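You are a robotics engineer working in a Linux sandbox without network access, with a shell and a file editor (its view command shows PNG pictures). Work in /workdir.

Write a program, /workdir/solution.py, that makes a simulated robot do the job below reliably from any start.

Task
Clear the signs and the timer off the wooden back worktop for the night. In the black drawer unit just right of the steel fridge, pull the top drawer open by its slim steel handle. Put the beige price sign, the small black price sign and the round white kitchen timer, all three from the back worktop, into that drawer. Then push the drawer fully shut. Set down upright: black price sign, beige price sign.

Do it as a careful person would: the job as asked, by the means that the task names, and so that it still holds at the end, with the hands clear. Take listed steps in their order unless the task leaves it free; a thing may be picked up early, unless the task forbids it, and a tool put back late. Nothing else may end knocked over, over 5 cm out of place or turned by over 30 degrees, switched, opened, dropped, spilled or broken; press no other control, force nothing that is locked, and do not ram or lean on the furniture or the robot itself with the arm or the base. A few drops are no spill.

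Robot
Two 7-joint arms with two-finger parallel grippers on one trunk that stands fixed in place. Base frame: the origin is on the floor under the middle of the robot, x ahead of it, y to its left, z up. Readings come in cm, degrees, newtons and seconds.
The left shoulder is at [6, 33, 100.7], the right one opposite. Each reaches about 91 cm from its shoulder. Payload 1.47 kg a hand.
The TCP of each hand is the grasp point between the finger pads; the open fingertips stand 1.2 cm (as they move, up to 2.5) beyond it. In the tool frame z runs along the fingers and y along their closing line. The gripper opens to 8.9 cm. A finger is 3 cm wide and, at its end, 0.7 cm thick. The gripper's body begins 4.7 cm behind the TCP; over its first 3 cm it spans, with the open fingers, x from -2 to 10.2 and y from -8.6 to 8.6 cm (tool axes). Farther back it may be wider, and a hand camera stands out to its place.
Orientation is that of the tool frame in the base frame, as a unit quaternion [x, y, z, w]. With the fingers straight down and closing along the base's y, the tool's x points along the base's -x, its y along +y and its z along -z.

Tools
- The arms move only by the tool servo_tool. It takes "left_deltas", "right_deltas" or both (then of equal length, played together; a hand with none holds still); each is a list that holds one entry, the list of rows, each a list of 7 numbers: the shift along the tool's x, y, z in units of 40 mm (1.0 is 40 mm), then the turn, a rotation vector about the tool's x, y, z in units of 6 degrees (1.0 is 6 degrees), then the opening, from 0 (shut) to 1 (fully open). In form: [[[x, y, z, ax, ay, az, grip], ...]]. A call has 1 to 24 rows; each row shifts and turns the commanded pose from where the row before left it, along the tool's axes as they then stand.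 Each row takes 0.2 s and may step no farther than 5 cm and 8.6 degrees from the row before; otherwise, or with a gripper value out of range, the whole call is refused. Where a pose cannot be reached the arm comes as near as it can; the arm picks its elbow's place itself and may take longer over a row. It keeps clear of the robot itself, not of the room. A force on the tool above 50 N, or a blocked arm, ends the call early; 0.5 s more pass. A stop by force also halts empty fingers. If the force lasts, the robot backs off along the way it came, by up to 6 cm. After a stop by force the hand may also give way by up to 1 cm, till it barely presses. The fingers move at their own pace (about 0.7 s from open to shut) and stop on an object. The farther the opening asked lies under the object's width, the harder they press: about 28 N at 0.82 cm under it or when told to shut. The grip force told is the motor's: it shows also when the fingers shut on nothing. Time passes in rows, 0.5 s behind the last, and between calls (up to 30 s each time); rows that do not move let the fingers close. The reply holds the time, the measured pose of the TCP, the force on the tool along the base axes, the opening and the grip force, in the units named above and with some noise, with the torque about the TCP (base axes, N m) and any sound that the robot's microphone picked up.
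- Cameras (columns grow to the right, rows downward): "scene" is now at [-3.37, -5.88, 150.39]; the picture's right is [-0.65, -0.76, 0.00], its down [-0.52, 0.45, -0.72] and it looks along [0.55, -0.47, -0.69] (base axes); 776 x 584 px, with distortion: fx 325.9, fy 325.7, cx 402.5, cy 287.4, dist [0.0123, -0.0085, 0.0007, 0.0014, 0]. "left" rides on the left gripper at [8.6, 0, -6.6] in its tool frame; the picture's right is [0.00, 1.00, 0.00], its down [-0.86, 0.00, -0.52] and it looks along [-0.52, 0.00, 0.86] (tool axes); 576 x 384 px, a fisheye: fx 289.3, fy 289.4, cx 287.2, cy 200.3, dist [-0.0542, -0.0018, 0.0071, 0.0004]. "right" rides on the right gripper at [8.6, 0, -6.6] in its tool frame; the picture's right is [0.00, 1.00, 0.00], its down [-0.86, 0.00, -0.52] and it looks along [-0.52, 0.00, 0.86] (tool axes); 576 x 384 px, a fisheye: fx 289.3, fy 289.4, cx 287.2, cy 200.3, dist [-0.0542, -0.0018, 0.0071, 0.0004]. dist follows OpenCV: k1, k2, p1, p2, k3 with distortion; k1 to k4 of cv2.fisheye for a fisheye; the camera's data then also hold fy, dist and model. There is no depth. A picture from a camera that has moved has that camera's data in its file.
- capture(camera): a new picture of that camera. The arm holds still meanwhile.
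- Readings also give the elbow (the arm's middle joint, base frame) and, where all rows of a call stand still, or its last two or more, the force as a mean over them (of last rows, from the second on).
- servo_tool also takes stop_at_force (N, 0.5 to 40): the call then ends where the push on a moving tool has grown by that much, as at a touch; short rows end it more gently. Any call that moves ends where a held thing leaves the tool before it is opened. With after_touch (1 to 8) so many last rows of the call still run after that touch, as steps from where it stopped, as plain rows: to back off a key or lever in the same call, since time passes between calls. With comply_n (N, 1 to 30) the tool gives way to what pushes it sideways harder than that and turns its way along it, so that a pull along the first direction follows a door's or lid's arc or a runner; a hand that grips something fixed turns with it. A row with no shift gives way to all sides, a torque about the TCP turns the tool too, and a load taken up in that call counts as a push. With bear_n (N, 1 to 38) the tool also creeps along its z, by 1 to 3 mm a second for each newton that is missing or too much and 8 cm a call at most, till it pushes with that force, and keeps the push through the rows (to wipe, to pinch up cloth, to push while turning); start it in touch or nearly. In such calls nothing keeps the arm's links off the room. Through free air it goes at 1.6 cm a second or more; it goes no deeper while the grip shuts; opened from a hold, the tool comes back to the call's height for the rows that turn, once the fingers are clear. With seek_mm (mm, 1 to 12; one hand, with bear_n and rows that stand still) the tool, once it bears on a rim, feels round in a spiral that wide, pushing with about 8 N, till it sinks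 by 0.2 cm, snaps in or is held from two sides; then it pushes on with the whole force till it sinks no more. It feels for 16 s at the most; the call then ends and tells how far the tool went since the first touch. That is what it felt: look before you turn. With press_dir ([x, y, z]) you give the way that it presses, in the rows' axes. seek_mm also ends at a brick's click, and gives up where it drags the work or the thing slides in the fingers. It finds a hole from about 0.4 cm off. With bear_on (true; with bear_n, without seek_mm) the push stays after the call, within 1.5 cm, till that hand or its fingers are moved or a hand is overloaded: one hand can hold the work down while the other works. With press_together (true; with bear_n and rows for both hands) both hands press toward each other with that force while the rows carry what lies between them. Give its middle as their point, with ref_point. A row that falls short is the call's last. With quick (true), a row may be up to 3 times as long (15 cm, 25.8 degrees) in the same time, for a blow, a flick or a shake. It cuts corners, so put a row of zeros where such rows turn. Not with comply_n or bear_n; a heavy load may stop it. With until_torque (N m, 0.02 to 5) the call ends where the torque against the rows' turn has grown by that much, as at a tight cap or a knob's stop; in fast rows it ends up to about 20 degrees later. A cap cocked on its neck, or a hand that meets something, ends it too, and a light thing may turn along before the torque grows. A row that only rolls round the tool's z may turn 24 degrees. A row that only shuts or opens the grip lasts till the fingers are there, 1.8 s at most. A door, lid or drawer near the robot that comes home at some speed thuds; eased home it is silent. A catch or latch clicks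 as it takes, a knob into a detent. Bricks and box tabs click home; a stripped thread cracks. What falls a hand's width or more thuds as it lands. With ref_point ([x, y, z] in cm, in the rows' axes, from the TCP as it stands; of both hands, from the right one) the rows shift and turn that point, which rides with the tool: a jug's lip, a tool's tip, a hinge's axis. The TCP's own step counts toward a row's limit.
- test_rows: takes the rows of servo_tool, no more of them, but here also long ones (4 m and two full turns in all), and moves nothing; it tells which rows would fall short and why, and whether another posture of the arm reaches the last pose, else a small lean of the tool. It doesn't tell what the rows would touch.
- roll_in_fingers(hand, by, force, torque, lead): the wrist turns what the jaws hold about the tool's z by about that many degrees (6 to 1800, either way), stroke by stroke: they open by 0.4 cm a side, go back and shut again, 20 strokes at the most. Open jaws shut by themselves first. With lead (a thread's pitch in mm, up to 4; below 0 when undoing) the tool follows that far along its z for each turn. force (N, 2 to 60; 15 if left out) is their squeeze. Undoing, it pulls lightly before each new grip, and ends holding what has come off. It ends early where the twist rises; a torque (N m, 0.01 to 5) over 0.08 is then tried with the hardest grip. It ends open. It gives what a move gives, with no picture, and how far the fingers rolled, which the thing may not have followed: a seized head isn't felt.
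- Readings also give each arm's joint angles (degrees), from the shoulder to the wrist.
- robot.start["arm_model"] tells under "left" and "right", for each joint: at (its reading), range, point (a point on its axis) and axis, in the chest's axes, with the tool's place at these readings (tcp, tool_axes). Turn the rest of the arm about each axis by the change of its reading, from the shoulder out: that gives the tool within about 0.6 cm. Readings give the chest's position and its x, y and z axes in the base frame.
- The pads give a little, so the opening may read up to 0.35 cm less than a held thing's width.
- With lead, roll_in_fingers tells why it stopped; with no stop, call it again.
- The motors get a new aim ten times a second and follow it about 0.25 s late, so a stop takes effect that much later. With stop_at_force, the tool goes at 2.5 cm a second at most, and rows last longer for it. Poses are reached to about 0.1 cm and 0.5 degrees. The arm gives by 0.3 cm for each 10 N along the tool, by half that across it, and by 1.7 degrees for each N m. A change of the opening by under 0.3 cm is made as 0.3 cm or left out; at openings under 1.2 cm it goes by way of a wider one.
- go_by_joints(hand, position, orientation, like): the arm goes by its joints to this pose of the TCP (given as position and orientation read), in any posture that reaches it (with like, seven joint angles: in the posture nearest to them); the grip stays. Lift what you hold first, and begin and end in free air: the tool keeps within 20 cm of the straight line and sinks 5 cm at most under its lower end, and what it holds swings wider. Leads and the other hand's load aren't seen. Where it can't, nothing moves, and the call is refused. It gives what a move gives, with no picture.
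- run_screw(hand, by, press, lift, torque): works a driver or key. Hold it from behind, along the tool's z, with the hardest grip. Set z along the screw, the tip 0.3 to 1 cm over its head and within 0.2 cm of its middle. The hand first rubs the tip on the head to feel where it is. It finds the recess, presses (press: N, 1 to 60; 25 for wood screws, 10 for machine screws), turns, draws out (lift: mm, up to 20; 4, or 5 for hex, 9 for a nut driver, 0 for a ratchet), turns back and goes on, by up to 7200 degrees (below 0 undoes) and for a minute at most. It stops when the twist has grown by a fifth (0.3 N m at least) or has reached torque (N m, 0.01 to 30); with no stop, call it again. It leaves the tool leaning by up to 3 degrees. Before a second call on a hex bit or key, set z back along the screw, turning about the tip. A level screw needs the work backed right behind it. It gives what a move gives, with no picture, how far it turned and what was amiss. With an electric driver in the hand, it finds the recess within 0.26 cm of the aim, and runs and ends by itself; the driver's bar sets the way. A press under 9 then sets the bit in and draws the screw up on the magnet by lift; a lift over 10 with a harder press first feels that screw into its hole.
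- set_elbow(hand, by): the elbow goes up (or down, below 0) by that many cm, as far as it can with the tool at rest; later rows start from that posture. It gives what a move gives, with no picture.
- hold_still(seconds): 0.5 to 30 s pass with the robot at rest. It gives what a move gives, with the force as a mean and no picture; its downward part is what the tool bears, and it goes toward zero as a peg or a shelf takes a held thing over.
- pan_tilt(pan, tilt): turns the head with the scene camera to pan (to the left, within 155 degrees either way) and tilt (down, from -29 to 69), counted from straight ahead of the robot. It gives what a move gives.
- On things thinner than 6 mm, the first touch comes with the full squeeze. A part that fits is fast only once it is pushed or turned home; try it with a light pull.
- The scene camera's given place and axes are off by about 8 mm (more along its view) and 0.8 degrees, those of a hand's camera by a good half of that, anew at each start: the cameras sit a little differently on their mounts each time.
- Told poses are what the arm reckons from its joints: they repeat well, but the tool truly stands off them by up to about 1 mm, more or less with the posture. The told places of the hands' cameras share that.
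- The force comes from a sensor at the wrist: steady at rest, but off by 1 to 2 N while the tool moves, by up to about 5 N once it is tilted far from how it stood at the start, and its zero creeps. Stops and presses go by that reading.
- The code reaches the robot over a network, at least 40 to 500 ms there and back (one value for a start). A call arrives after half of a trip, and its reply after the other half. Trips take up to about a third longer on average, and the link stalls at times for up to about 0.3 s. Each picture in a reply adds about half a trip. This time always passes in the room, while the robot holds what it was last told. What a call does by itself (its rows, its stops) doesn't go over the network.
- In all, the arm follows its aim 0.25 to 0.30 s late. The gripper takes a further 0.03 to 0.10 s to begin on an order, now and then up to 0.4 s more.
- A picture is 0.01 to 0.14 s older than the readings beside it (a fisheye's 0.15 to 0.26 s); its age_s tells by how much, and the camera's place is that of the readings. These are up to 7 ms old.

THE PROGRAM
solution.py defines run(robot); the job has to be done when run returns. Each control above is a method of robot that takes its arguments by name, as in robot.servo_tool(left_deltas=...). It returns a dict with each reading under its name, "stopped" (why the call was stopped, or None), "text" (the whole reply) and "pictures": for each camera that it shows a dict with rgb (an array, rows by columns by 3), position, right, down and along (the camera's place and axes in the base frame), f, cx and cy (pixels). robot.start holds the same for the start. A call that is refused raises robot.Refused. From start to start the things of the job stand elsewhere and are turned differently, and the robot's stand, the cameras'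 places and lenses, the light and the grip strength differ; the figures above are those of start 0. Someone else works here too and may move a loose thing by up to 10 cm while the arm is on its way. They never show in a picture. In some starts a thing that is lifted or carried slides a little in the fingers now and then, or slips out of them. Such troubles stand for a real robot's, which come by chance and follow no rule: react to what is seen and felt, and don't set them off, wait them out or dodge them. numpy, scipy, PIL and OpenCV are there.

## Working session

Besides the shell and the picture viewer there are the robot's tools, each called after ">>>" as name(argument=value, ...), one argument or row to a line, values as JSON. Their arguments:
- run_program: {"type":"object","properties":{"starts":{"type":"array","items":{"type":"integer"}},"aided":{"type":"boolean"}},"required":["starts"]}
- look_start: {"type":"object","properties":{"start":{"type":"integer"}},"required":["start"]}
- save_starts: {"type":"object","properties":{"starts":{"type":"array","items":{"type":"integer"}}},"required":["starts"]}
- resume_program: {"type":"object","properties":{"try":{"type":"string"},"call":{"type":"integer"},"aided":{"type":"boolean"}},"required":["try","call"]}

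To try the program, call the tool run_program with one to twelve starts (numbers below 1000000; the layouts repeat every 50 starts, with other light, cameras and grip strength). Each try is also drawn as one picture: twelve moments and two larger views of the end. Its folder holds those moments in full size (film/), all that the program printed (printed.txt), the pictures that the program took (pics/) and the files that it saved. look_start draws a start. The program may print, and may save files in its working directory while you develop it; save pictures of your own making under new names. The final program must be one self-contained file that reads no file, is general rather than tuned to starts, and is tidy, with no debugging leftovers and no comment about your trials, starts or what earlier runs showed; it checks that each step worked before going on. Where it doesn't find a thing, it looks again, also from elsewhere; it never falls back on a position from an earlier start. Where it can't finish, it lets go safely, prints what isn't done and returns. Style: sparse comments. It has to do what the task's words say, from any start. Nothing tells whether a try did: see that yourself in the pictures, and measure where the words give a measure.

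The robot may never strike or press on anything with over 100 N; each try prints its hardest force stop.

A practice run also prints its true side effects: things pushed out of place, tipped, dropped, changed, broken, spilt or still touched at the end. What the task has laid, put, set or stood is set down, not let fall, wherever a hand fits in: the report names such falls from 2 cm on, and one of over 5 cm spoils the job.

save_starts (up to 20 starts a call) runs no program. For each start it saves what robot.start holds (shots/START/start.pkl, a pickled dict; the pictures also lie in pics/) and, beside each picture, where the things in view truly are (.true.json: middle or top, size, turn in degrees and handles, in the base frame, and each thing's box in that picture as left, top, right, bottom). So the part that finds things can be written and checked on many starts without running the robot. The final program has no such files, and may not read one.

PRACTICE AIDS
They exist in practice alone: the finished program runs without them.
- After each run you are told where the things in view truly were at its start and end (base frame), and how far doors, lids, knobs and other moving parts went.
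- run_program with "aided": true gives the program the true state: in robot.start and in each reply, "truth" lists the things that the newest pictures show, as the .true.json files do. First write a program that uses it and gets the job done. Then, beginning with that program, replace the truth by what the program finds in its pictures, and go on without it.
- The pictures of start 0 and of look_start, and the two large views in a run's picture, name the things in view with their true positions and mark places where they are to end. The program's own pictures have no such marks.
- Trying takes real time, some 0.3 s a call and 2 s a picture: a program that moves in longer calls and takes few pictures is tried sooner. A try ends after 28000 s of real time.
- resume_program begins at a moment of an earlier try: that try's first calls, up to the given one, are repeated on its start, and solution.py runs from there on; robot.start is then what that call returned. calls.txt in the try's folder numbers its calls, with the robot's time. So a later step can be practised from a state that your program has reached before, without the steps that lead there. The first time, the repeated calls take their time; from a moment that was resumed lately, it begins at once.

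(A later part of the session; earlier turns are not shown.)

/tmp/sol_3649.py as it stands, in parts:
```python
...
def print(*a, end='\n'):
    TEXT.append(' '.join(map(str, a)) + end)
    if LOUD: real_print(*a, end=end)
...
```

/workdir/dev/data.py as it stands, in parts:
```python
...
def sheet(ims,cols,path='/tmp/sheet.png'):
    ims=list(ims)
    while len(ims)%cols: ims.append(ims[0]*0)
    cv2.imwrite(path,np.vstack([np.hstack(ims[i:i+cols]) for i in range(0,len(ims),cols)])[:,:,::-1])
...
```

>>> run_program(
  starts=[241,237,207,208,209,217,219,222,228,235,239,248],
)

```text
start 241: the program ran to its end; ended at 631 s after 221 calls; force stops 0; side effects: none; picture: runs/050_start241/film.png
truly, at the start (base frame, cm): top right back counter drawer middle [83.6, 14.0, 78.8], slid to 3.0 (shut 0.0, open 47.5); kitchen timer middle [82.6, -6.2, 92.7], turned -37.0 degrees; price sign middle [87.3, 32.4, 93.9], turned -108.0 degrees; beige price sign middle [71.4, 7.6, 95.0], turned 72.0 degrees; oven door middle [65.1, -41.0, 122.9], turned to 0.0 degrees (shut 0.0, open 88.0)
truly, at the end (base frame, cm): top right back counter drawer middle [86.6, 14.0, 78.8], slid to 0.0 (shut 0.0, open 47.5); kitchen timer middle [80.5, 26.5, 78.5], turned 23.0 degrees; top right back counter drawer inside top [93.1, 14.0, 76.8], turned -90.0 degrees; price sign middle [85.0, 13.5, 79.6], turned 120.0 degrees; beige price sign middle [78.9, 4.4, 80.8], turned 75.0 degrees; oven stop key middle [65.2, -29.3, 153.0], slid to -0.0 (shut 0.0, open 0.2); oven time dial middle [64.1, -29.3, 147.5], turned to 0.0 degrees (shut 0.0, open 180.0); oven start key middle [65.2, -52.7, 153.0], slid to -0.0 (shut 0.0, open 0.2); oven door middle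 [65.1, -41.0, 122.9], turned to 0.0 degrees (shut 0.0, open 88.0)
truly, parts that move: top right back counter drawer slides from 0 (shut) to 475 (open) mm: 30 at the start, -0 to 289.3 on the way, 0 at the end; oven door turns from 0 (shut) to 88 (open) degrees: 0 at the start, 0 to 0 on the way, 0 at the end; dial turns from 0 (shut) to 355 (open) degrees: 0 at the start, 0 to 0 on the way, 0 at the end; coffee grinder speed dial turns from 0 (shut) to 120 (open) degrees: 0 at the start, 0 to 0 on the way, 0 at the end; right espresso machine steam knob turns from 0 (shut) to 90 (open) degrees: 0 at the start, 0 to 0 on the way, 0 at the end; right espresso machine brew knob turns from 0 (shut) to 60 (open) degrees: 0 at the start, 0 to 0 on the way, 0 at the end; oven power switch turns from -9 (shut) to 9 (open) degrees: 9 at the start, 9 to 9 on the way, 9 at the end; second right back counter drawer slides from 0 (shut) to 475 (open) mm: 0 at the start, 0 to 0 on the way, 0 at the end
Done.

start 237: the program ran to its end; ended at 578 s after 229 calls; force stops 0; side effects: none; picture: runs/050_start237/film.png
truly, at the start (base frame, cm): top right back counter drawer middle [61.9, -42.1, 78.8], slid to 3.0 (shut 0.0, open 47.5); kitchen timer middle [35.7, -61.6, 92.7], turned -89.0 degrees; price sign middle [38.7, -43.4, 93.9], turned -59.0 degrees; beige price sign middle [45.5, -53.5, 95.0], turned -117.0 degrees; dial middle [35.7, -61.6, 95.8], turned to 0.0 degrees (shut 0.0, open 355.0); oven door middle [10.0, -67.9, 122.9], turned to 0.0 degrees (shut 0.0, open 88.0); mug middle [63.0, -31.8, 95.7], turned -115.0 degrees
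truly, at the end (base frame, cm): top right back counter drawer middle [64.0, -44.2, 78.8], slid to 0.0 (shut 0.0, open 47.5)
truly, parts that move: top right back counter drawer slides from 0 (shut) to 475 (open) mm: 30 at the start, -0 to 222 on the way, 0 at the end; dial turns from 0 (shut) to 355 (open) degrees: 0 at the start, 0 to 0 on the way, 0 at the end; oven door turns from 0 (shut) to 88 (open) degrees: 0 at the start, 0 to 0 on the way, 0 at the end; right espresso machine steam knob turns from 0 (shut) to 90 (open) degrees: 0 at the start, 0 to 0 on the way, 0 at the end; right espresso machine brew knob turns from 0 (shut) to 60 (open) degrees: 0 at the start, 0 to 0 on the way, 0 at the end; second right back counter drawer slides from 0 (shut) to 475 (open) mm: 0 at the start, 0 to 0 on the way, 0 at the end; third right back counter drawer slides from 0 (shut) to 475 (open) mm: 0 at the start, 0 to 0 on the way, 0 at the end; oven power switch turns from -9 (shut) to 9 (open) degrees: 9 at the start, 9 to 9 on the way, 9 at the end
Done.

start 207: the program ran to its end; ended at 584 s after 202 calls; force stops 0; side effects: none; picture: runs/050_start207/film.png
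truly, at the start (base frame, cm): top right back counter drawer middle [73.5, -1.0, 78.8], slid to 3.0 (shut 0.0, open 47.5); kitchen timer middle [74.7, -35.5, 92.7], turned 1.0 degrees; price sign middle [83.2, -11.7, 93.9], turned -51.0 degrees; beige price sign middle [57.2, -24.0, 95.0], turned -165.0 degrees; mug middle [67.0, 8.7, 95.7], turned -70.0 degrees; milk jug middle [65.0, 20.7, 96.0], turned -90.0 degrees; oven door middle [55.1, -56.0, 122.9], turned to 0.0 degrees (shut 0.0, open 88.0)
truly, at the end (base frame, cm): top right back counter drawer middle [76.5, -1.0, 78.8], slid to 0.0 (shut 0.0, open 47.5); oven stop key middle [55.2, -44.3, 153.0], slid to -0.0 (shut 0.0, open 0.2); oven time dial middle [54.1, -44.3, 147.5], turned to 0.0 degrees (shut 0.0, open 180.0); oven start key middle [55.2, -67.7, 153.0], slid to -0.0 (shut 0.0, open 0.2); oven door middle [55.1, -56.0, 122.9], turned to 0.0 degrees (shut 0.0, open 88.0)
truly, parts that move: top right back counter drawer slides from 0 (shut) to 475 (open) mm: 30 at the start, -0 to 287.6 on the way, 0 at the end; oven door turns from 0 (shut) to 88 (open) degrees: 0 at the start, 0 to 0 on the way, 0 at the end; coffee grinder speed dial turns from 0 (shut) to 120 (open) degrees: 0 at the start, 0 to 0 on the way, 0 at the end; dial turns from 0 (shut) to 355 (open) degrees: 0 at the start, 0 to 0 on the way, 0 at the end; right espresso machine steam knob turns from 0 (shut) to 90 (open) degrees: 0 at the start, 0 to 0 on the way, 0 at the end; right espresso machine brew knob turns from 0 (shut) to 60 (open) degrees: 0 at the start, 0 to 0 on the way, 0 at the end; second right back counter drawer slides from 0 (shut) to 475 (open) mm: 0 at the start, 0 to 0 on the way, 0 at the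 end; third right back counter drawer slides from 0 (shut) to 475 (open) mm: 0 at the start, 0 to 0 on the way, 0 at the end
Done.

start 208: the program ran to its end; ended at 438 s after 189 calls; force stops 0; side effects: none; picture: runs/050_start208/film.png
truly, at the start (base frame, cm): top right back counter drawer middle [73.5, 9.0, 78.8], slid to 3.0 (shut 0.0, open 47.5); kitchen timer middle [88.9, -13.8, 92.7], turned -67.0 degrees; price sign middle [65.0, -13.7, 93.9], turned 109.0 degrees; beige price sign middle [82.0, 1.2, 95.0], turned 49.0 degrees; oven door middle [55.1, -46.0, 122.9], turned to 0.0 degrees (shut 0.0, open 88.0); mug middle [72.5, 23.0, 95.7], turned -70.0 degrees
truly, at the end (base frame, cm): top right back counter drawer middle [76.5, 9.0, 78.8], slid to 0.0 (shut 0.0, open 47.5); oven stop key middle [55.2, -34.3, 153.0], slid to -0.0 (shut 0.0, open 0.2); oven time dial middle [54.1, -34.3, 147.5], turned to 0.0 degrees (shut 0.0, open 180.0); oven start key middle [55.2, -57.7, 153.0], slid to -0.0 (shut 0.0, open 0.2); right espresso machine steam knob middle [60.6, 55.5, 129.2], turned to 0.0 degrees (shut 0.0, open 90.0); oven door middle [55.1, -46.0, 122.9], turned to 0.0 degrees (shut 0.0, open 88.0)
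truly, parts that move: top right back counter drawer slides from 0 (shut) to 475 (open) mm: 30 at the start, -0 to 286 on the way, 0 at the end; oven door turns from 0 (shut) to 88 (open) degrees: 0 at the start, 0 to 0 on the way, 0 at the end; right espresso machine steam knob turns from 0 (shut) to 90 (open) degrees: 0 at the start, 0 to 0 on the way, 0 at the end; coffee grinder speed dial turns from 0 (shut) to 120 (open) degrees: 0 at the start, 0 to 0 on the way, 0 at the end; dial turns from 0 (shut) to 355 (open) degrees: 0 at the start, 0 to 0.1 on the way, 0.1 at the end; oven power switch turns from -9 (shut) to 9 (open) degrees: 9 at the start, 9 to 9 on the way, 9 at the end; second right back counter drawer slides from 0 (shut) to 475 (open) mm: 0 at the start, 0 to 0 on the way, 0 at the end; third right back counter drawer slides from 0 (shut) to 475 (open) mm: 0 at the start, 0 to 0 on the way, 0 at the end
Done.

start 209: the program ran to its end; ended at 459 s after 217 calls; force stops 0; side effects: none; picture: runs/050_start209/film.png
truly, at the start (base frame, cm): top right back counter drawer middle [69.0, -49.2, 78.8], slid to 3.0 (shut 0.0, open 47.5); kitchen timer middle [57.1, -57.0, 92.7], turned -76.0 degrees; price sign middle [89.2, -38.9, 93.9], turned -139.0 degrees; beige price sign middle [71.3, -47.9, 95.0], turned -61.0 degrees; dial middle [57.1, -57.0, 95.8], turned to 0.0 degrees (shut 0.0, open 355.0); oven door middle [17.0, -75.0, 122.9], turned to 0.0 degrees (shut 0.0, open 88.0); oven time dial middle [24.6, -66.0, 147.5], turned to 0.0 degrees (shut 0.0, open 180.0); oven stop key middle [25.4, -66.8, 153.0], slid to -0.0 (shut 0.0, open 0.2)
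truly, at the end (base frame, cm): top right back counter drawer middle [71.1, -51.3, 78.8], slid to -0.0 (shut 0.0, open 47.5)
truly, parts that move: top right back counter drawer slides from 0 (shut) to 475 (open) mm: 30 at the start, -0 to 288 on the way, -0 at the end; dial turns from 0 (shut) to 355 (open) degrees: 0 at the start, 0 to 0 on the way, 0 at the end; oven door turns from 0 (shut) to 88 (open) degrees: 0 at the start, 0 to 0 on the way, 0 at the end; oven time dial turns from 0 (shut) to 180 (open) degrees: 0 at the start, 0 to 0 on the way, 0 at the end; oven stop key slides from 0 (shut) to 2 (open) mm: -0 at the start, -0 to -0 on the way, -0 at the end; right espresso machine steam knob turns from 0 (shut) to 90 (open) degrees: 0 at the start, 0 to 0 on the way, 0 at the end; right espresso machine brew knob turns from 0 (shut) to 60 (open) degrees: 0 at the start, 0 to 0 on the way, 0 at the end; second right back counter drawer slides from 0 (shut) to 475 (open) mm: 0 at the start, 0 to 0 on the way, 0 at the end
Done.

start 217: the program ran to its end; ended at 500 s after 229 calls; force stops 0; side effects: none; picture: runs/050_start217/film.png
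truly, at the start (base frame, cm): top right back counter drawer middle [73.9, 23.0, 78.8], slid to 3.0 (shut 0.0, open 47.5); kitchen timer middle [66.9, 6.4, 92.7], turned -149.0 degrees; price sign middle [57.3, 12.7, 93.9], turned 174.0 degrees; beige price sign middle [90.7, 9.5, 95.0], turned -77.0 degrees; right espresso machine steam knob middle [31.9, 46.7, 129.2], turned to 0.0 degrees (shut 0.0, open 90.0); milk jug middle [53.7, 31.1, 96.0], turned -45.0 degrees; mug middle [63.6, 24.1, 95.7], turned -25.0 degrees; dial middle [66.9, 6.4, 95.8], turned to 0.0 degrees (shut 0.0, open 355.0)
truly, at the end (base frame, cm): top right back counter drawer middle [76.0, 25.2, 78.8], slid to 0.0 (shut 0.0, open 47.5); kitchen timer middle [80.7, 12.1, 78.5], turned -149.0 degrees; price sign middle [75.5, 20.5, 79.6], turned 151.0 degrees; beige price sign middle [66.6, 20.7, 80.8], turned -75.0 degrees; right espresso machine steam knob middle [31.9, 46.7, 129.2], turned to 0.0 degrees (shut 0.0, open 90.0)
truly, parts that move: top right back counter drawer slides from 0 (shut) to 475 (open) mm: 30 at the start, -0 to 283.8 on the way, 0 at the end; right espresso machine steam knob turns from 0 (shut) to 90 (open) degrees: 0 at the start, 0 to 0 on the way, 0 at the end; dial turns from 0 (shut) to 355 (open) degrees: 0 at the start, 0 to 0 on the way, 0 at the end; oven time dial turns from 0 (shut) to 180 (open) degrees: 0 at the start, 0 to 0 on the way, 0 at the end; oven stop key slides from 0 (shut) to 2 (open) mm: -0 at the start, -0 to -0 on the way, -0 at the end; right espresso machine brew knob turns from 0 (shut) to 60 (open) degrees: 0 at the start, 0 to 0 on the way, 0 at the end; left espresso machine brew knob turns from 0 (shut) to 60 (open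) degrees: 0 at the start, 0 to 0 on the way, 0 at the end; oven door turns from 0 (shut) to 88 (open) degrees: 0 at the start, 0 to 0 on the way, 0 at the end
Done.

start 219: the program ran to its end; ended at 465 s after 204 calls; force stops 0; side effects: none; picture: runs/050_start219/film.png
truly, at the start (base frame, cm): top right back counter drawer middle [69.0, -42.1, 78.8], slid to 3.0 (shut 0.0, open 47.5); kitchen timer middle [54.7, -64.8, 92.7], turned -25.0 degrees; price sign middle [76.3, -35.8, 93.9], turned 73.0 degrees; beige price sign middle [44.0, -51.9, 95.0], turned -83.0 degrees; oven door middle [17.0, -67.9, 122.9], turned to 0.0 degrees (shut 0.0, open 88.0); dial middle [54.7, -64.8, 95.8], turned to 0.0 degrees (shut 0.0, open 355.0)
truly, at the end (base frame, cm): top right back counter drawer middle [71.1, -44.2, 78.8], slid to -0.0 (shut 0.0, open 47.5)
truly, parts that move: top right back counter drawer slides from 0 (shut) to 475 (open) mm: 30 at the start, -0 to 287.7 on the way, -0 at the end; oven door turns from 0 (shut) to 88 (open) degrees: 0 at the start, 0 to 0 on the way, 0 at the end; dial turns from 0 (shut) to 355 (open) degrees: 0 at the start, 0 to 0 on the way, 0 at the end; right espresso machine steam knob turns from 0 (shut) to 90 (open) degrees: 0 at the start, 0 to 0 on the way, 0 at the end; second right back counter drawer slides from 0 (shut) to 475 (open) mm: 0 at the start, 0 to 0 on the way, 0 at the end; third right back counter drawer slides from 0 (shut) to 475 (open) mm: 0 at the start, 0 to 0 on the way, 0 at the end; oven power switch turns from -9 (shut) to 9 (open) degrees: 9 at the start, 9 to 9 on the way, 9 at the end; right espresso machine brew knob turns from 0 (shut) to 60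 (open) degrees: 0 at the start, 0 to 0 on the way, 0 at the end
Done.

start 222: the program ran to its end; ended at 441 s after 203 calls; force stops 0; side effects: none; picture: runs/050_start222/film.png
truly, at the start (base frame, cm): top right back counter drawer middle [65.4, -38.6, 78.8], slid to 3.0 (shut 0.0, open 47.5); kitchen timer middle [63.9, -49.3, 92.7], turned -59.0 degrees; price sign middle [58.6, -21.5, 93.9], turned -126.0 degrees; beige price sign middle [43.1, -48.4, 95.0], turned -144.0 degrees; oven door middle [13.5, -64.4, 122.9], turned to 0.0 degrees (shut 0.0, open 88.0); dial middle [63.9, -49.3, 95.8], turned to 0.0 degrees (shut 0.0, open 355.0)
truly, at the end (base frame, cm): top right back counter drawer middle [67.6, -40.7, 78.8], slid to -0.0 (shut 0.0, open 47.5)
truly, parts that move: top right back counter drawer slides from 0 (shut) to 475 (open) mm: 30 at the start, -0 to 270.2 on the way, -0 at the end; oven door turns from 0 (shut) to 88 (open) degrees: 0 at the start, 0 to 0 on the way, 0 at the end; dial turns from 0 (shut) to 355 (open) degrees: 0 at the start, 0 to 0 on the way, 0 at the end; right espresso machine steam knob turns from 0 (shut) to 90 (open) degrees: 0 at the start, 0 to 0 on the way, 0 at the end; right espresso machine brew knob turns from 0 (shut) to 60 (open) degrees: 0 at the start, 0 to 0 on the way, 0 at the end; second right back counter drawer slides from 0 (shut) to 475 (open) mm: 0 at the start, 0 to 0 on the way, 0 at the end; third right back counter drawer slides from 0 (shut) to 475 (open) mm: 0 at the start, 0 to 0 on the way, 0 at the end; coffee grinder speed dial turns from 0 (shut) to 120 (open) degrees: 0 at the start, 0 to 0 on the way, 0 at the end
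Done.

start 228: the program ran to its end; ended at 438 s after 190 calls; force stops 0; side effects: none; picture: runs/050_start228/film.png
truly, at the start (base frame, cm): top right back counter drawer middle [65.5, -45.6, 78.8], slid to 3.0 (shut 0.0, open 47.5); kitchen timer middle [43.0, -45.7, 92.7], turned -39.0 degrees; price sign middle [41.6, -57.1, 93.9], turned 4.0 degrees; beige price sign middle [53.2, -70.4, 95.0], turned 92.0 degrees; dial middle [43.0, -45.7, 95.8], turned to 0.0 degrees (shut 0.0, open 355.0); oven door middle [13.5, -71.5, 122.9], turned to 0.0 degrees (shut 0.0, open 88.0); mug middle [63.5, -38.3, 95.7], turned -115.0 degrees; bag of sugar middle [73.6, -70.7, 97.9], turned -135.0 degrees
truly, at the end (base frame, cm): top right back counter drawer middle [67.6, -47.8, 78.8], slid to -0.0 (shut 0.0, open 47.5)
truly, parts that move: top right back counter drawer slides from 0 (shut) to 475 (open) mm: 30 at the start, -0 to 274.2 on the way, -0 at the end; dial turns from 0 (shut) to 355 (open) degrees: 0 at the start, 0 to 0.1 on the way, 0.1 at the end; oven door turns from 0 (shut) to 88 (open) degrees: 0 at the start, 0 to 0 on the way, 0 at the end; second right back counter drawer slides from 0 (shut) to 475 (open) mm: 0 at the start, 0 to 0 on the way, 0 at the end; third right back counter drawer slides from 0 (shut) to 475 (open) mm: 0 at the start, 0 to 0 on the way, 0 at the end; oven power switch turns from -9 (shut) to 9 (open) degrees: 9 at the start, 9 to 9 on the way, 9 at the end
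Done.

start 235: the program ran to its end; ended at 569 s after 263 calls; force stops 0; side effects: none; picture: runs/050_start235/film.png
truly, at the start (base frame, cm): top right back counter drawer middle [66.8, 30.1, 78.8], slid to 3.0 (shut 0.0, open 47.5); kitchen timer middle [88.4, 9.9, 92.7], turned -71.0 degrees; price sign middle [61.2, 29.8, 93.9], turned 52.0 degrees; beige price sign middle [78.0, -0.2, 95.0], turned 160.0 degrees; mug middle [46.9, 40.8, 95.7], turned -25.0 degrees; milk jug middle [36.9, 47.9, 96.0], turned -45.0 degrees
truly, at the end (base frame, cm): top right back counter drawer middle [69.0, 32.2, 78.8], slid to -0.0 (shut 0.0, open 47.5); right espresso machine steam knob middle [24.8, 53.8, 129.2], turned to 0.0 degrees (shut 0.0, open 90.0)
truly, parts that move: top right back counter drawer slides from 0 (shut) to 475 (open) mm: 30 at the start, -0 to 286.8 on the way, -0 at the end; dial turns from 0 (shut) to 355 (open) degrees: 0 at the start, 0 to 0 on the way, 0 at the end; right espresso machine brew knob turns from 0 (shut) to 60 (open) degrees: 0 at the start, 0 to 0 on the way, 0 at the end; left espresso machine brew knob turns from 0 (shut) to 60 (open) degrees: 0 at the start, 0 to 0 on the way, 0 at the end; right espresso machine steam knob turns from 0 (shut) to 90 (open) degrees: 0 at the start, 0 to 0 on the way, 0 at the end; oven door turns from 0 (shut) to 88 (open) degrees: 0 at the start, 0 to 0 on the way, 0 at the end; second right back counter drawer slides from 0 (shut) to 475 (open) mm: 0 at the start, 0 to 0 on the way, 0 at the end; third right back counter drawer slides from 0 (shut) to 475 (open) mm: 0 at the start, 0 to 0 on the way, 0 at the end
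Done.

start 239: the program ran to its end; ended at 526 s after 223 calls; force stops 0; side effects: none; picture: runs/050_start239/film.png
truly, at the start (base frame, cm): top right back counter drawer middle [65.5, -52.7, 78.8], slid to 3.0 (shut 0.0, open 47.5); kitchen timer middle [46.8, -65.7, 92.7], turned -49.0 degrees; price sign middle [71.9, -51.1, 93.9], turned -146.0 degrees; beige price sign middle [65.1, -64.2, 95.0], turned -12.0 degrees; dial middle [46.8, -65.7, 95.8], turned to 0.0 degrees (shut 0.0, open 355.0); mug middle [66.3, -42.6, 95.7], turned -115.0 degrees; milk jug middle [73.4, -32.7, 96.0], turned -135.0 degrees
truly, at the end (base frame, cm): top right back counter drawer middle [67.6, -54.8, 78.8], slid to -0.0 (shut 0.0, open 47.5)
truly, parts that move: top right back counter drawer slides from 0 (shut) to 475 (open) mm: 30 at the start, -0 to 267.7 on the way, -0 at the end; dial turns from 0 (shut) to 355 (open) degrees: 0 at the start, 0 to 0 on the way, 0 at the end; oven door turns from 0 (shut) to 88 (open) degrees: 0 at the start, 0 to 0 on the way, 0 at the end; second right back counter drawer slides from 0 (shut) to 475 (open) mm: 0 at the start, 0 to 0 on the way, 0 at the end; third right back counter drawer slides from 0 (shut) to 475 (open) mm: 0 at the start, 0 to 0 on the way, 0 at the end
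Done.

start 248: the program ran to its end; ended at 542 s after 206 calls; force stops 0; side effects: none; picture: runs/050_start248/film.png
truly, at the start (base frame, cm): top right back counter drawer middle [78.5, 9.0, 78.8], slid to 3.0 (shut 0.0, open 47.5); kitchen timer middle [64.2, -18.4, 92.7], turned -57.0 degrees; price sign middle [84.0, 28.5, 93.9], turned 76.0 degrees; beige price sign middle [73.7, 9.7, 95.0], turned -129.0 degrees; dial middle [64.2, -18.4, 95.8], turned to 0.0 degrees (shut 0.0, open 355.0)
truly, at the end (base frame, cm): top right back counter drawer middle [81.5, 9.0, 78.8], slid to 0.0 (shut 0.0, open 47.5); kitchen timer middle [75.9, -6.3, 78.5], turned -56.0 degrees; price sign middle [73.9, 2.4, 79.6], turned 0.0 degrees; beige price sign middle [76.9, 19.8, 80.8], turned -134.0 degrees; oven stop key middle [60.2, -34.3, 153.0], slid to -0.0 (shut 0.0, open 0.2); oven time dial middle [59.1, -34.3, 147.5], turned to 0.0 degrees (shut 0.0, open 180.0); oven start key middle [60.2, -57.7, 153.0], slid to -0.0 (shut 0.0, open 0.2); right espresso machine steam knob middle [65.6, 55.5, 129.2], turned to 0.0 degrees (shut 0.0, open 90.0); oven door middle [60.1, -46.0, 122.9], turned to 0.0 degrees (shut 0.0, open 88.0)
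truly, parts that move: top right back counter drawer slides from 0 (shut) to 475 (open) mm: 30 at the start, -0 to 287.2 on the way, 0 at the end; dial turns from 0 (shut) to 355 (open) degrees: 0 at the start, 0 to 0 on the way, 0 at the end; right espresso machine steam knob turns from 0 (shut) to 90 (open) degrees: 0 at the start, 0 to 0 on the way, 0 at the end; oven door turns from 0 (shut) to 88 (open) degrees: 0 at the start, 0 to 0 on the way, 0 at the end; coffee grinder speed dial turns from 0 (shut) to 120 (open) degrees: 0 at the start, 0 to 0 on the way, 0 at the end; right espresso machine brew knob turns from 0 (shut) to 60 (open) degrees: 0 at the start, 0 to 0 on the way, 0 at the end; oven power switch turns from -9 (shut) to 9 (open) degrees: 9 at the start, 9 to 9 on the way, 9 at the end; second right back counter drawer slides from 0 (shut) to 475 (open) mm: 0 at the start, 0 to 0 on the way, 0 at the end
Done.
```

```bash
cd /workdir; head -c 900 runs/050_start237/calls.txt; echo; for d in runs/050_*; do echo "$d pics $(ls $d/pics/*.png | wc -l) $(grep -ci 'left the\|slip\|thud\|leaves' $d/calls.txt) $(cat $d/printed.txt | tr '\n' ' ')"; done; grep -ih "stop" runs/050_*/calls.txt | sed 's/[0-9.]\+/N/g' | cut -c1-150 | sort | uniq -c | sort -rn | head; cat > /tmp/last.py <<'E'
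import sys,glob,cv2,numpy as np
rows=[]
for d in sys.argv[1:]:
    fs=sorted(f for f in glob.glob(d+'/pics/*.png') if 'scene' not in f)
    ims=[cv2.resize(cv2.imread(f),(384,256),interpolation=cv2.INTER_AREA) for f in fs[-6:-1]]
    cv2.putText(ims[0],d.split('start')[1],(4,20),0,.7,(0,255,255),2); rows.append(np.hstack(ims))
cv2.imwrite('/tmp/sheet.png',np.vstack(rows))
E
python3 /tmp/last.py runs/050_start{237,207,208,209}; cp /tmp/sheet.png /tmp/s1.png; python3 /tmp/last.py runs/050_start{219,222,228,235,239}; cp /tmp/sheet.png /tmp/s2.png
```

```text
1 6.2 s go_by_joints
2 9.4 s go_by_joints
3 11.2 s go_by_joints
4 12.6 s go_by_joints
5 13.9 s go_by_joints
6 15.3 s go_by_joints
7 16.7 s go_by_joints
8 18.1 s go_by_joints
9 19.4 s go_by_joints
10 19.6 s capture
11 22.5 s go_by_joints
12 22.7 s capture
13 26.0 s go_by_joints
14 27.6 s go_by_joints
15 30.1 s go_by_joints
16 30.3 s capture
17 34.5 s go_by_joints
18 36.9 s go_by_joints
19 37.1 s capture
20 40.5 s go_by_joints
21 43.0 s go_by_joints
22 44.6 s go_by_joints
23 46.3 s go_by_joints
24 46.5 s capture
25 50.2 s go_by_joints
26 50.4 s capture
27 53.6 s go_by_joints
28 53.8 s capture
29 62.9 s go_by_joints
30 65.2 s go_by_joints
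31 66.5 s go_by_joints
32 67.9 s servo_tool
33 70.2 s go_by_joints
34 72.5 s go_by_joints
35 73.5 s servo_tool
36 77.1 s servo_tool
37 78.3 s servo_tool
38 83.6 s servo_tool
39 85.2 s servo_tool
40 86.6 s servo_tool
41 90.8 s go_by_joints
42 94.1 s go_by_j
runs/050_start207 pics 32 0 Done. 
runs/050_start208 pics 32 0 Done. 
runs/050_start209 pics 37 0 Done. 
runs/050_start217 pics 35 0 Done. 
runs/050_start219 pics 35 0 Done. 
runs/050_start222 pics 33 0 Done. 
runs/050_start228 pics 34 0 Done. 
runs/050_start235 pics 35 0 Done. 
runs/050_start237 pics 38 0 Done. 
runs/050_start239 pics 38 0 Done. 
runs/050_start241 pics 36 0 Done. 
runs/050_start248 pics 34 0 Done. 
```

View /tmp/s1.png

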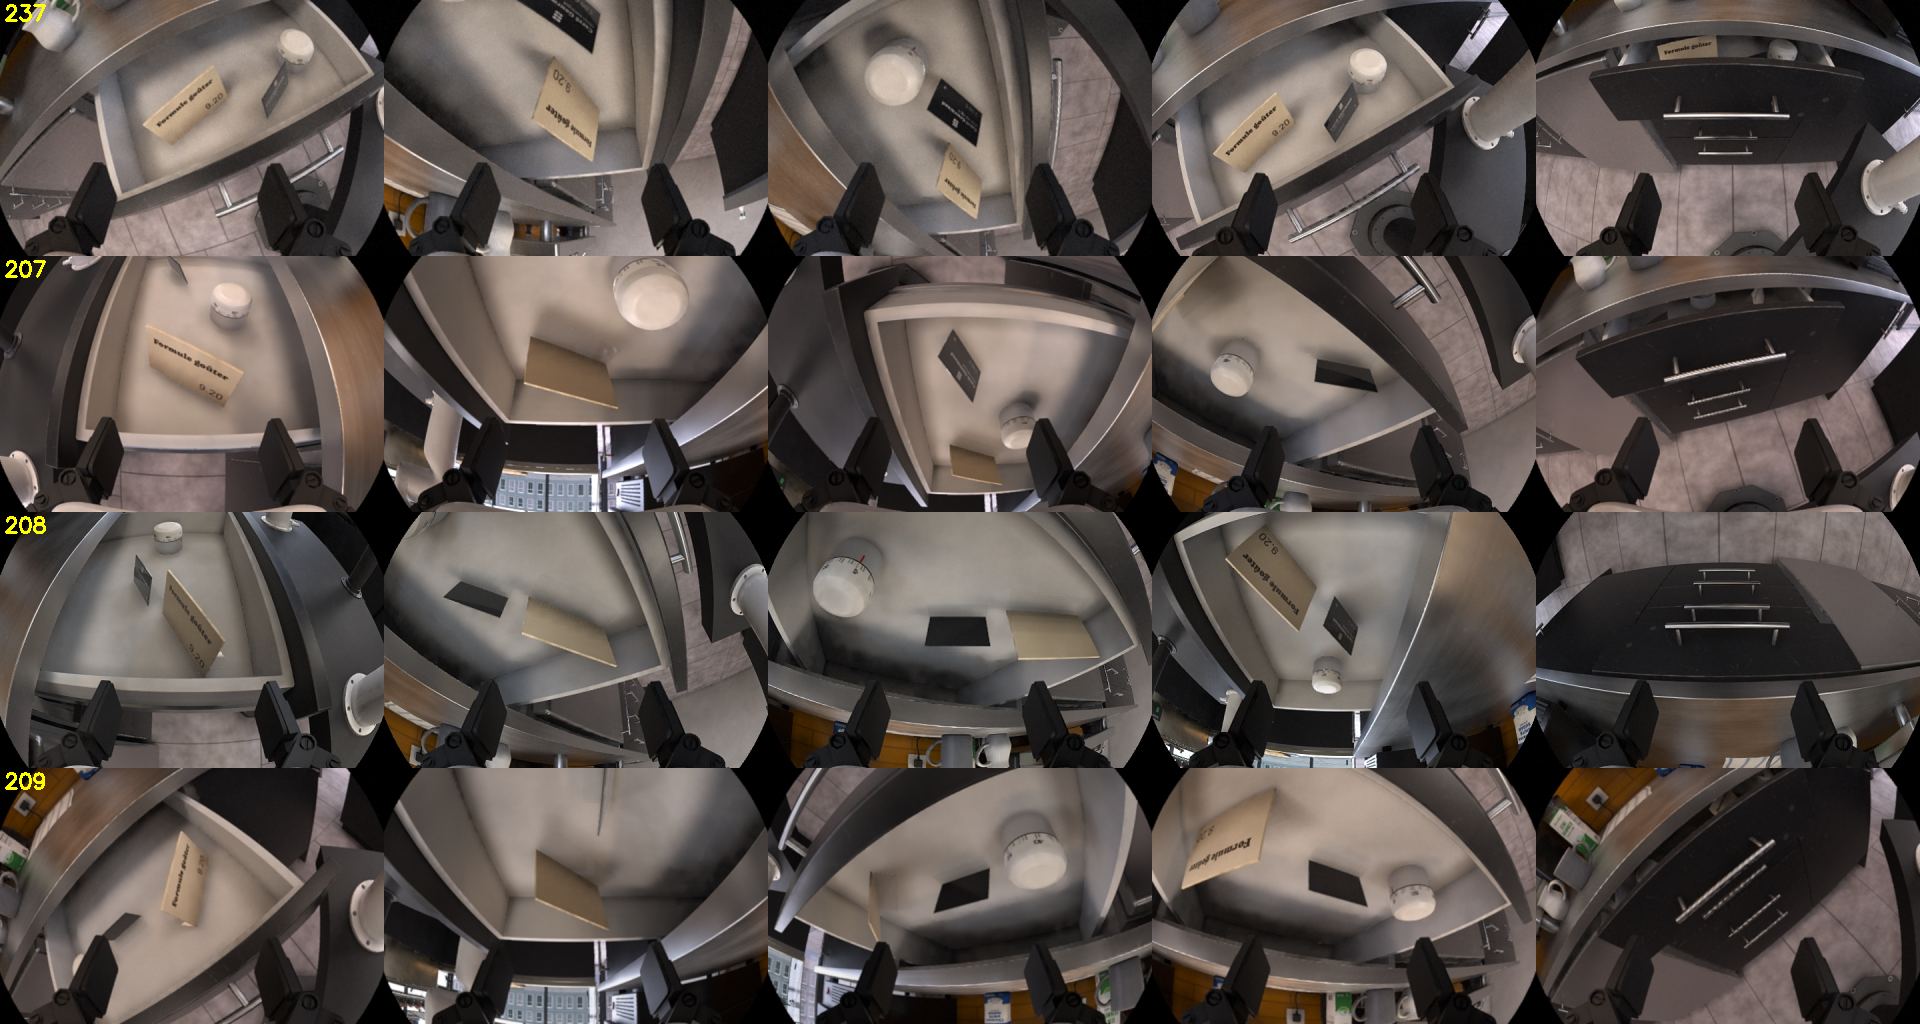

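View /tmp/s2.png

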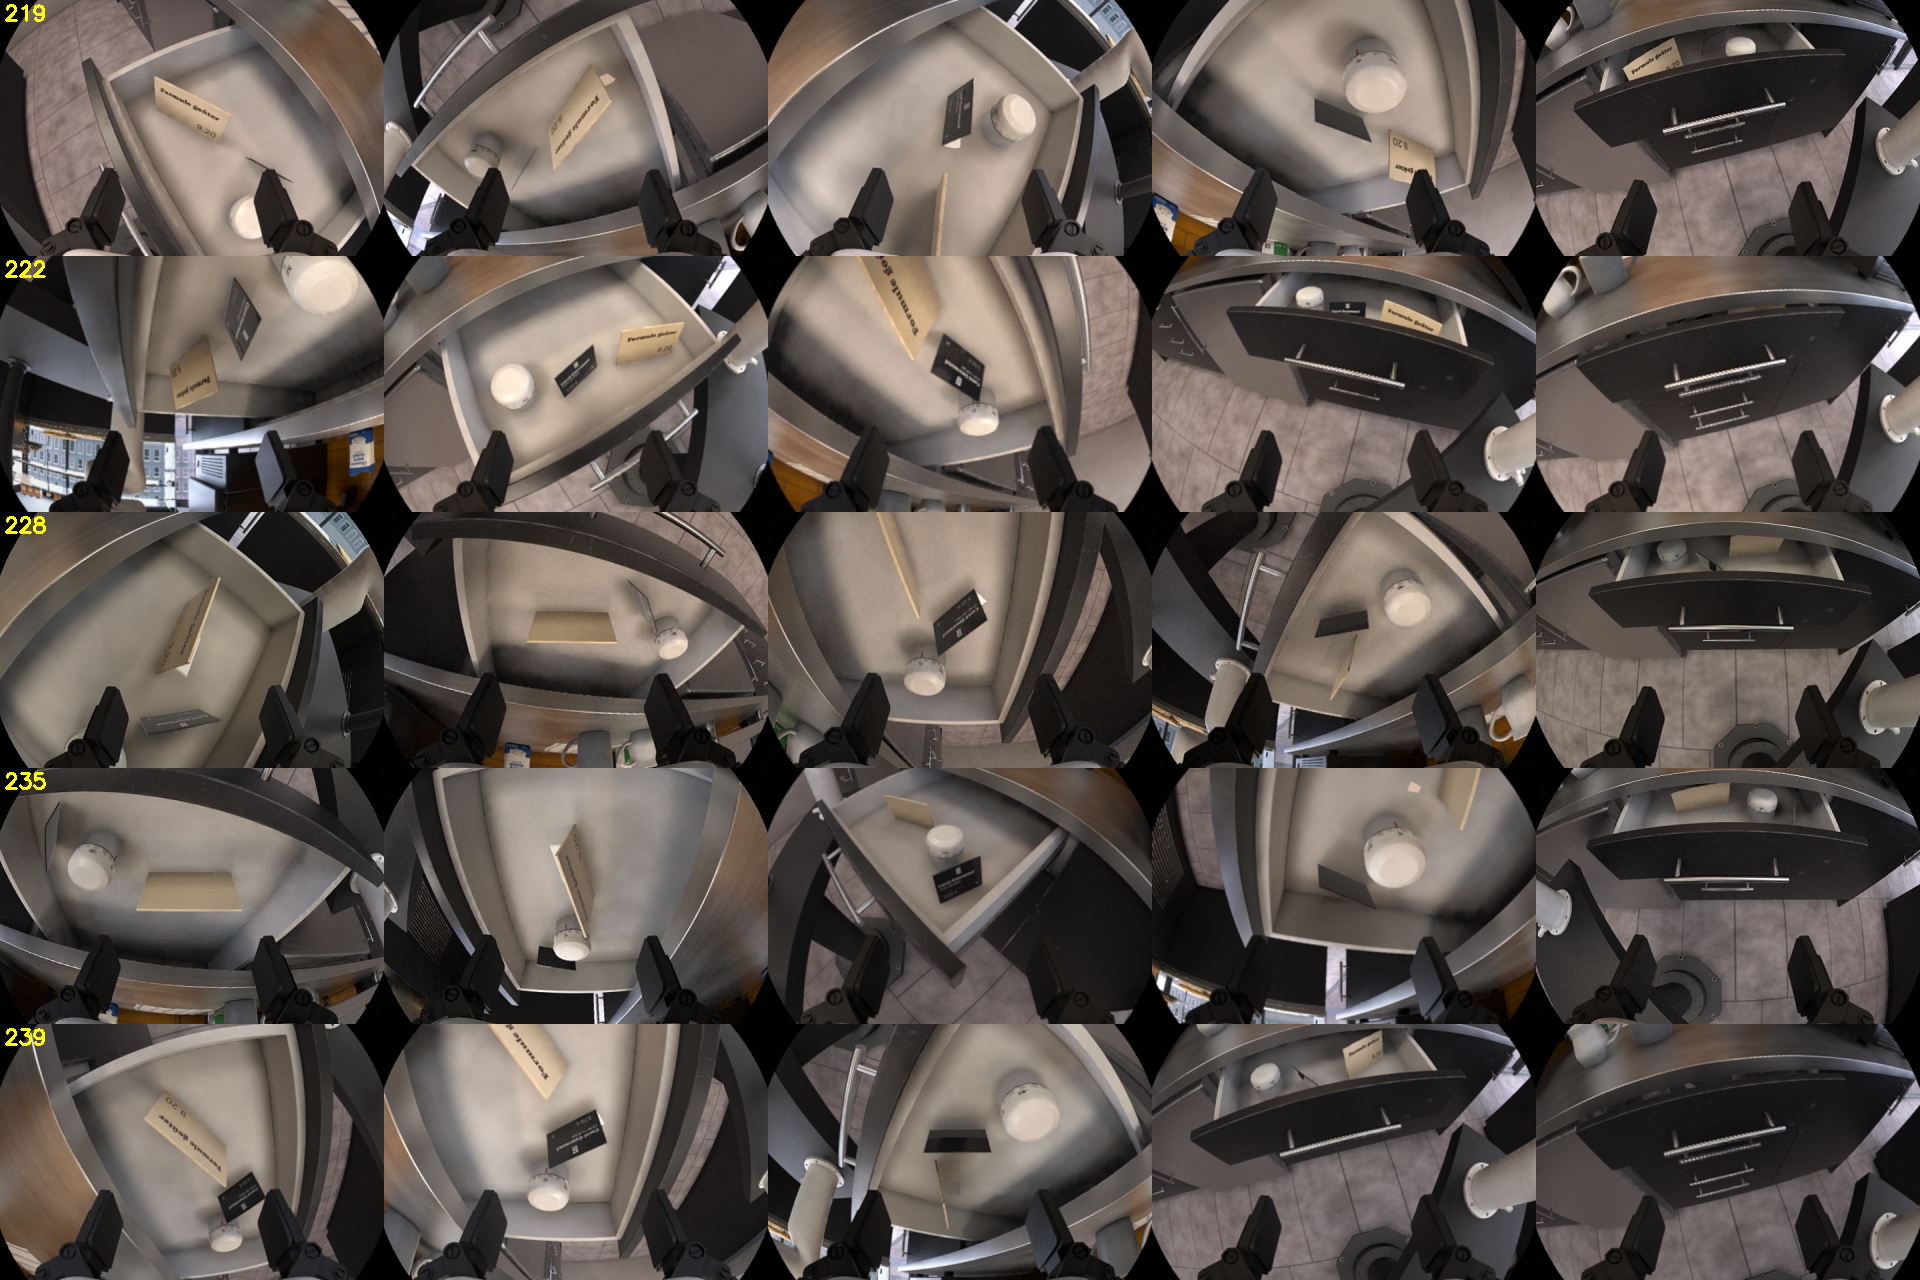

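```bash
cd /workdir; cat > /tmp/picks.py <<'E'
import sys,glob,cv2,numpy as np,json
rows=[]
for d in sorted(glob.glob('/workdir/runs/%s_*'%sys.argv[1])):
    C=[l.split() for l in open(d+'/calls.txt')]; k=[c[3] for c in C]
    at=[i for i in range(1,len(k)-1) if k[i]=='capture' and k[i-1]==k[i+1]=='servo_tool']
    out=[]
    for i in at:
        n=next((j for j in range(i+1,len(k)) if k[j]!='servo_tool'),len(k))-i-1
        out.append((int(C[i][0]),n))
    print(d.split('start')[1],out)
E
python3 /tmp/picks.py 050
```

```text
207 [(69, 10), (101, 11), (134, 10)]
208 [(61, 9), (95, 9), (128, 13)]
209 [(55, 8), (87, 8), (126, 7), (153, 10), (202, 1)]
217 [(72, 1), (96, 11), (135, 9), (165, 8), (210, 1)]
219 [(67, 9), (93, 10), (128, 1), (139, 10)]
222 [(63, 8), (95, 9), (129, 10), (173, 1)]
228 [(59, 9), (97, 10), (129, 9)]
235 [(75, 9), (111, 10), (153, 7), (187, 9), (242, 1)]
237 [(61, 5), (84, 10), (119, 8), (146, 9), (166, 9)]
239 [(55, 7), (93, 7), (122, 10), (146, 9), (195, 1), (207, 1)]
241 [(60, 9), (126, 11), (157, 9), (205, 1)]
248 [(66, 10), (101, 11), (134, 9)]
```

```bash
cd /workdir; cat > /tmp/seq.py <<'E'
import sys,glob,cv2,numpy as np,os
rows=[]
for a in sys.argv[1:]:
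    s,c=a.split(':'); d='/workdir/runs/050_start'+s
    C=[l.split() for l in open(d+'/calls.txt')]; caps=[int(x[0]) for x in C if x[3]=='capture']
    fs=sorted(f for f in glob.glob(d+'/pics/*.png') if not os.path.basename(f).startswith('000'))
    i=caps.index(int(c)); ims=[cv2.resize(cv2.imread(f),(384,256),interpolation=cv2.INTER_AREA) for f in fs[i-1:i+4]]
    cv2.putText(ims[0],a,(4,20),0,.7,(0,255,255),2); rows.append(np.hstack(ims))
    print(a,[' '.join(x[1:2]+x[3:4]) for x in C[int(c)-1:int(c)+11]])
cv2.imwrite('/tmp/sheet.png',np.vstack(rows))
E
python3 /tmp/seq.py 209:126 235:153 237:61 237:119 239:55 239:93 | sed 's/servo_tool/s/g; s/go_by_joints/g/g'
```

```text
209:126 ['266.7 capture', '270.2 s', '271.6 s', '273.2 s', '277.0 s', '280.6 s', '282.2 s', '284.6 s', '286.9 g', '288.1 s', '288.1 capture', '292.8 g']
235:153 ['332.2 capture', '335.9 s', '337.6 s', '339.3 s', '344.7 s', '348.3 s', '350.2 s', '351.8 s', '353.2 g', '354.2 s', '354.3 capture', '356.7 g']
237:61 ['157.7 capture', '162.3 s', '163.7 s', '166.2 s', '167.2 s', '169.0 s', '171.2 g', '172.8 g', '174.5 g', '177.1 g', '178.9 g', '179.1 capture']
237:119 ['311.0 capture', '314.9 s', '316.3 s', '318.0 s', '322.0 s', '328.1 s', '331.9 s', '333.7 s', '336.0 s', '338.9 g', '340.3 s', '340.5 capture']
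239:55 ['117.2 capture', '120.9 s', '122.1 s', '123.8 s', '127.6 s', '131.5 s', '132.3 s', '133.9 s', '136.0 g', '137.7 s', '137.7 capture', '140.4 g']
239:93 ['196.9 capture', '200.6 s', '201.9 s', '203.5 s', '207.4 s', '211.0 s', '212.2 s', '214.8 s', '217.5 g', '219.1 g', '221.4 g', '223.1 g']
```

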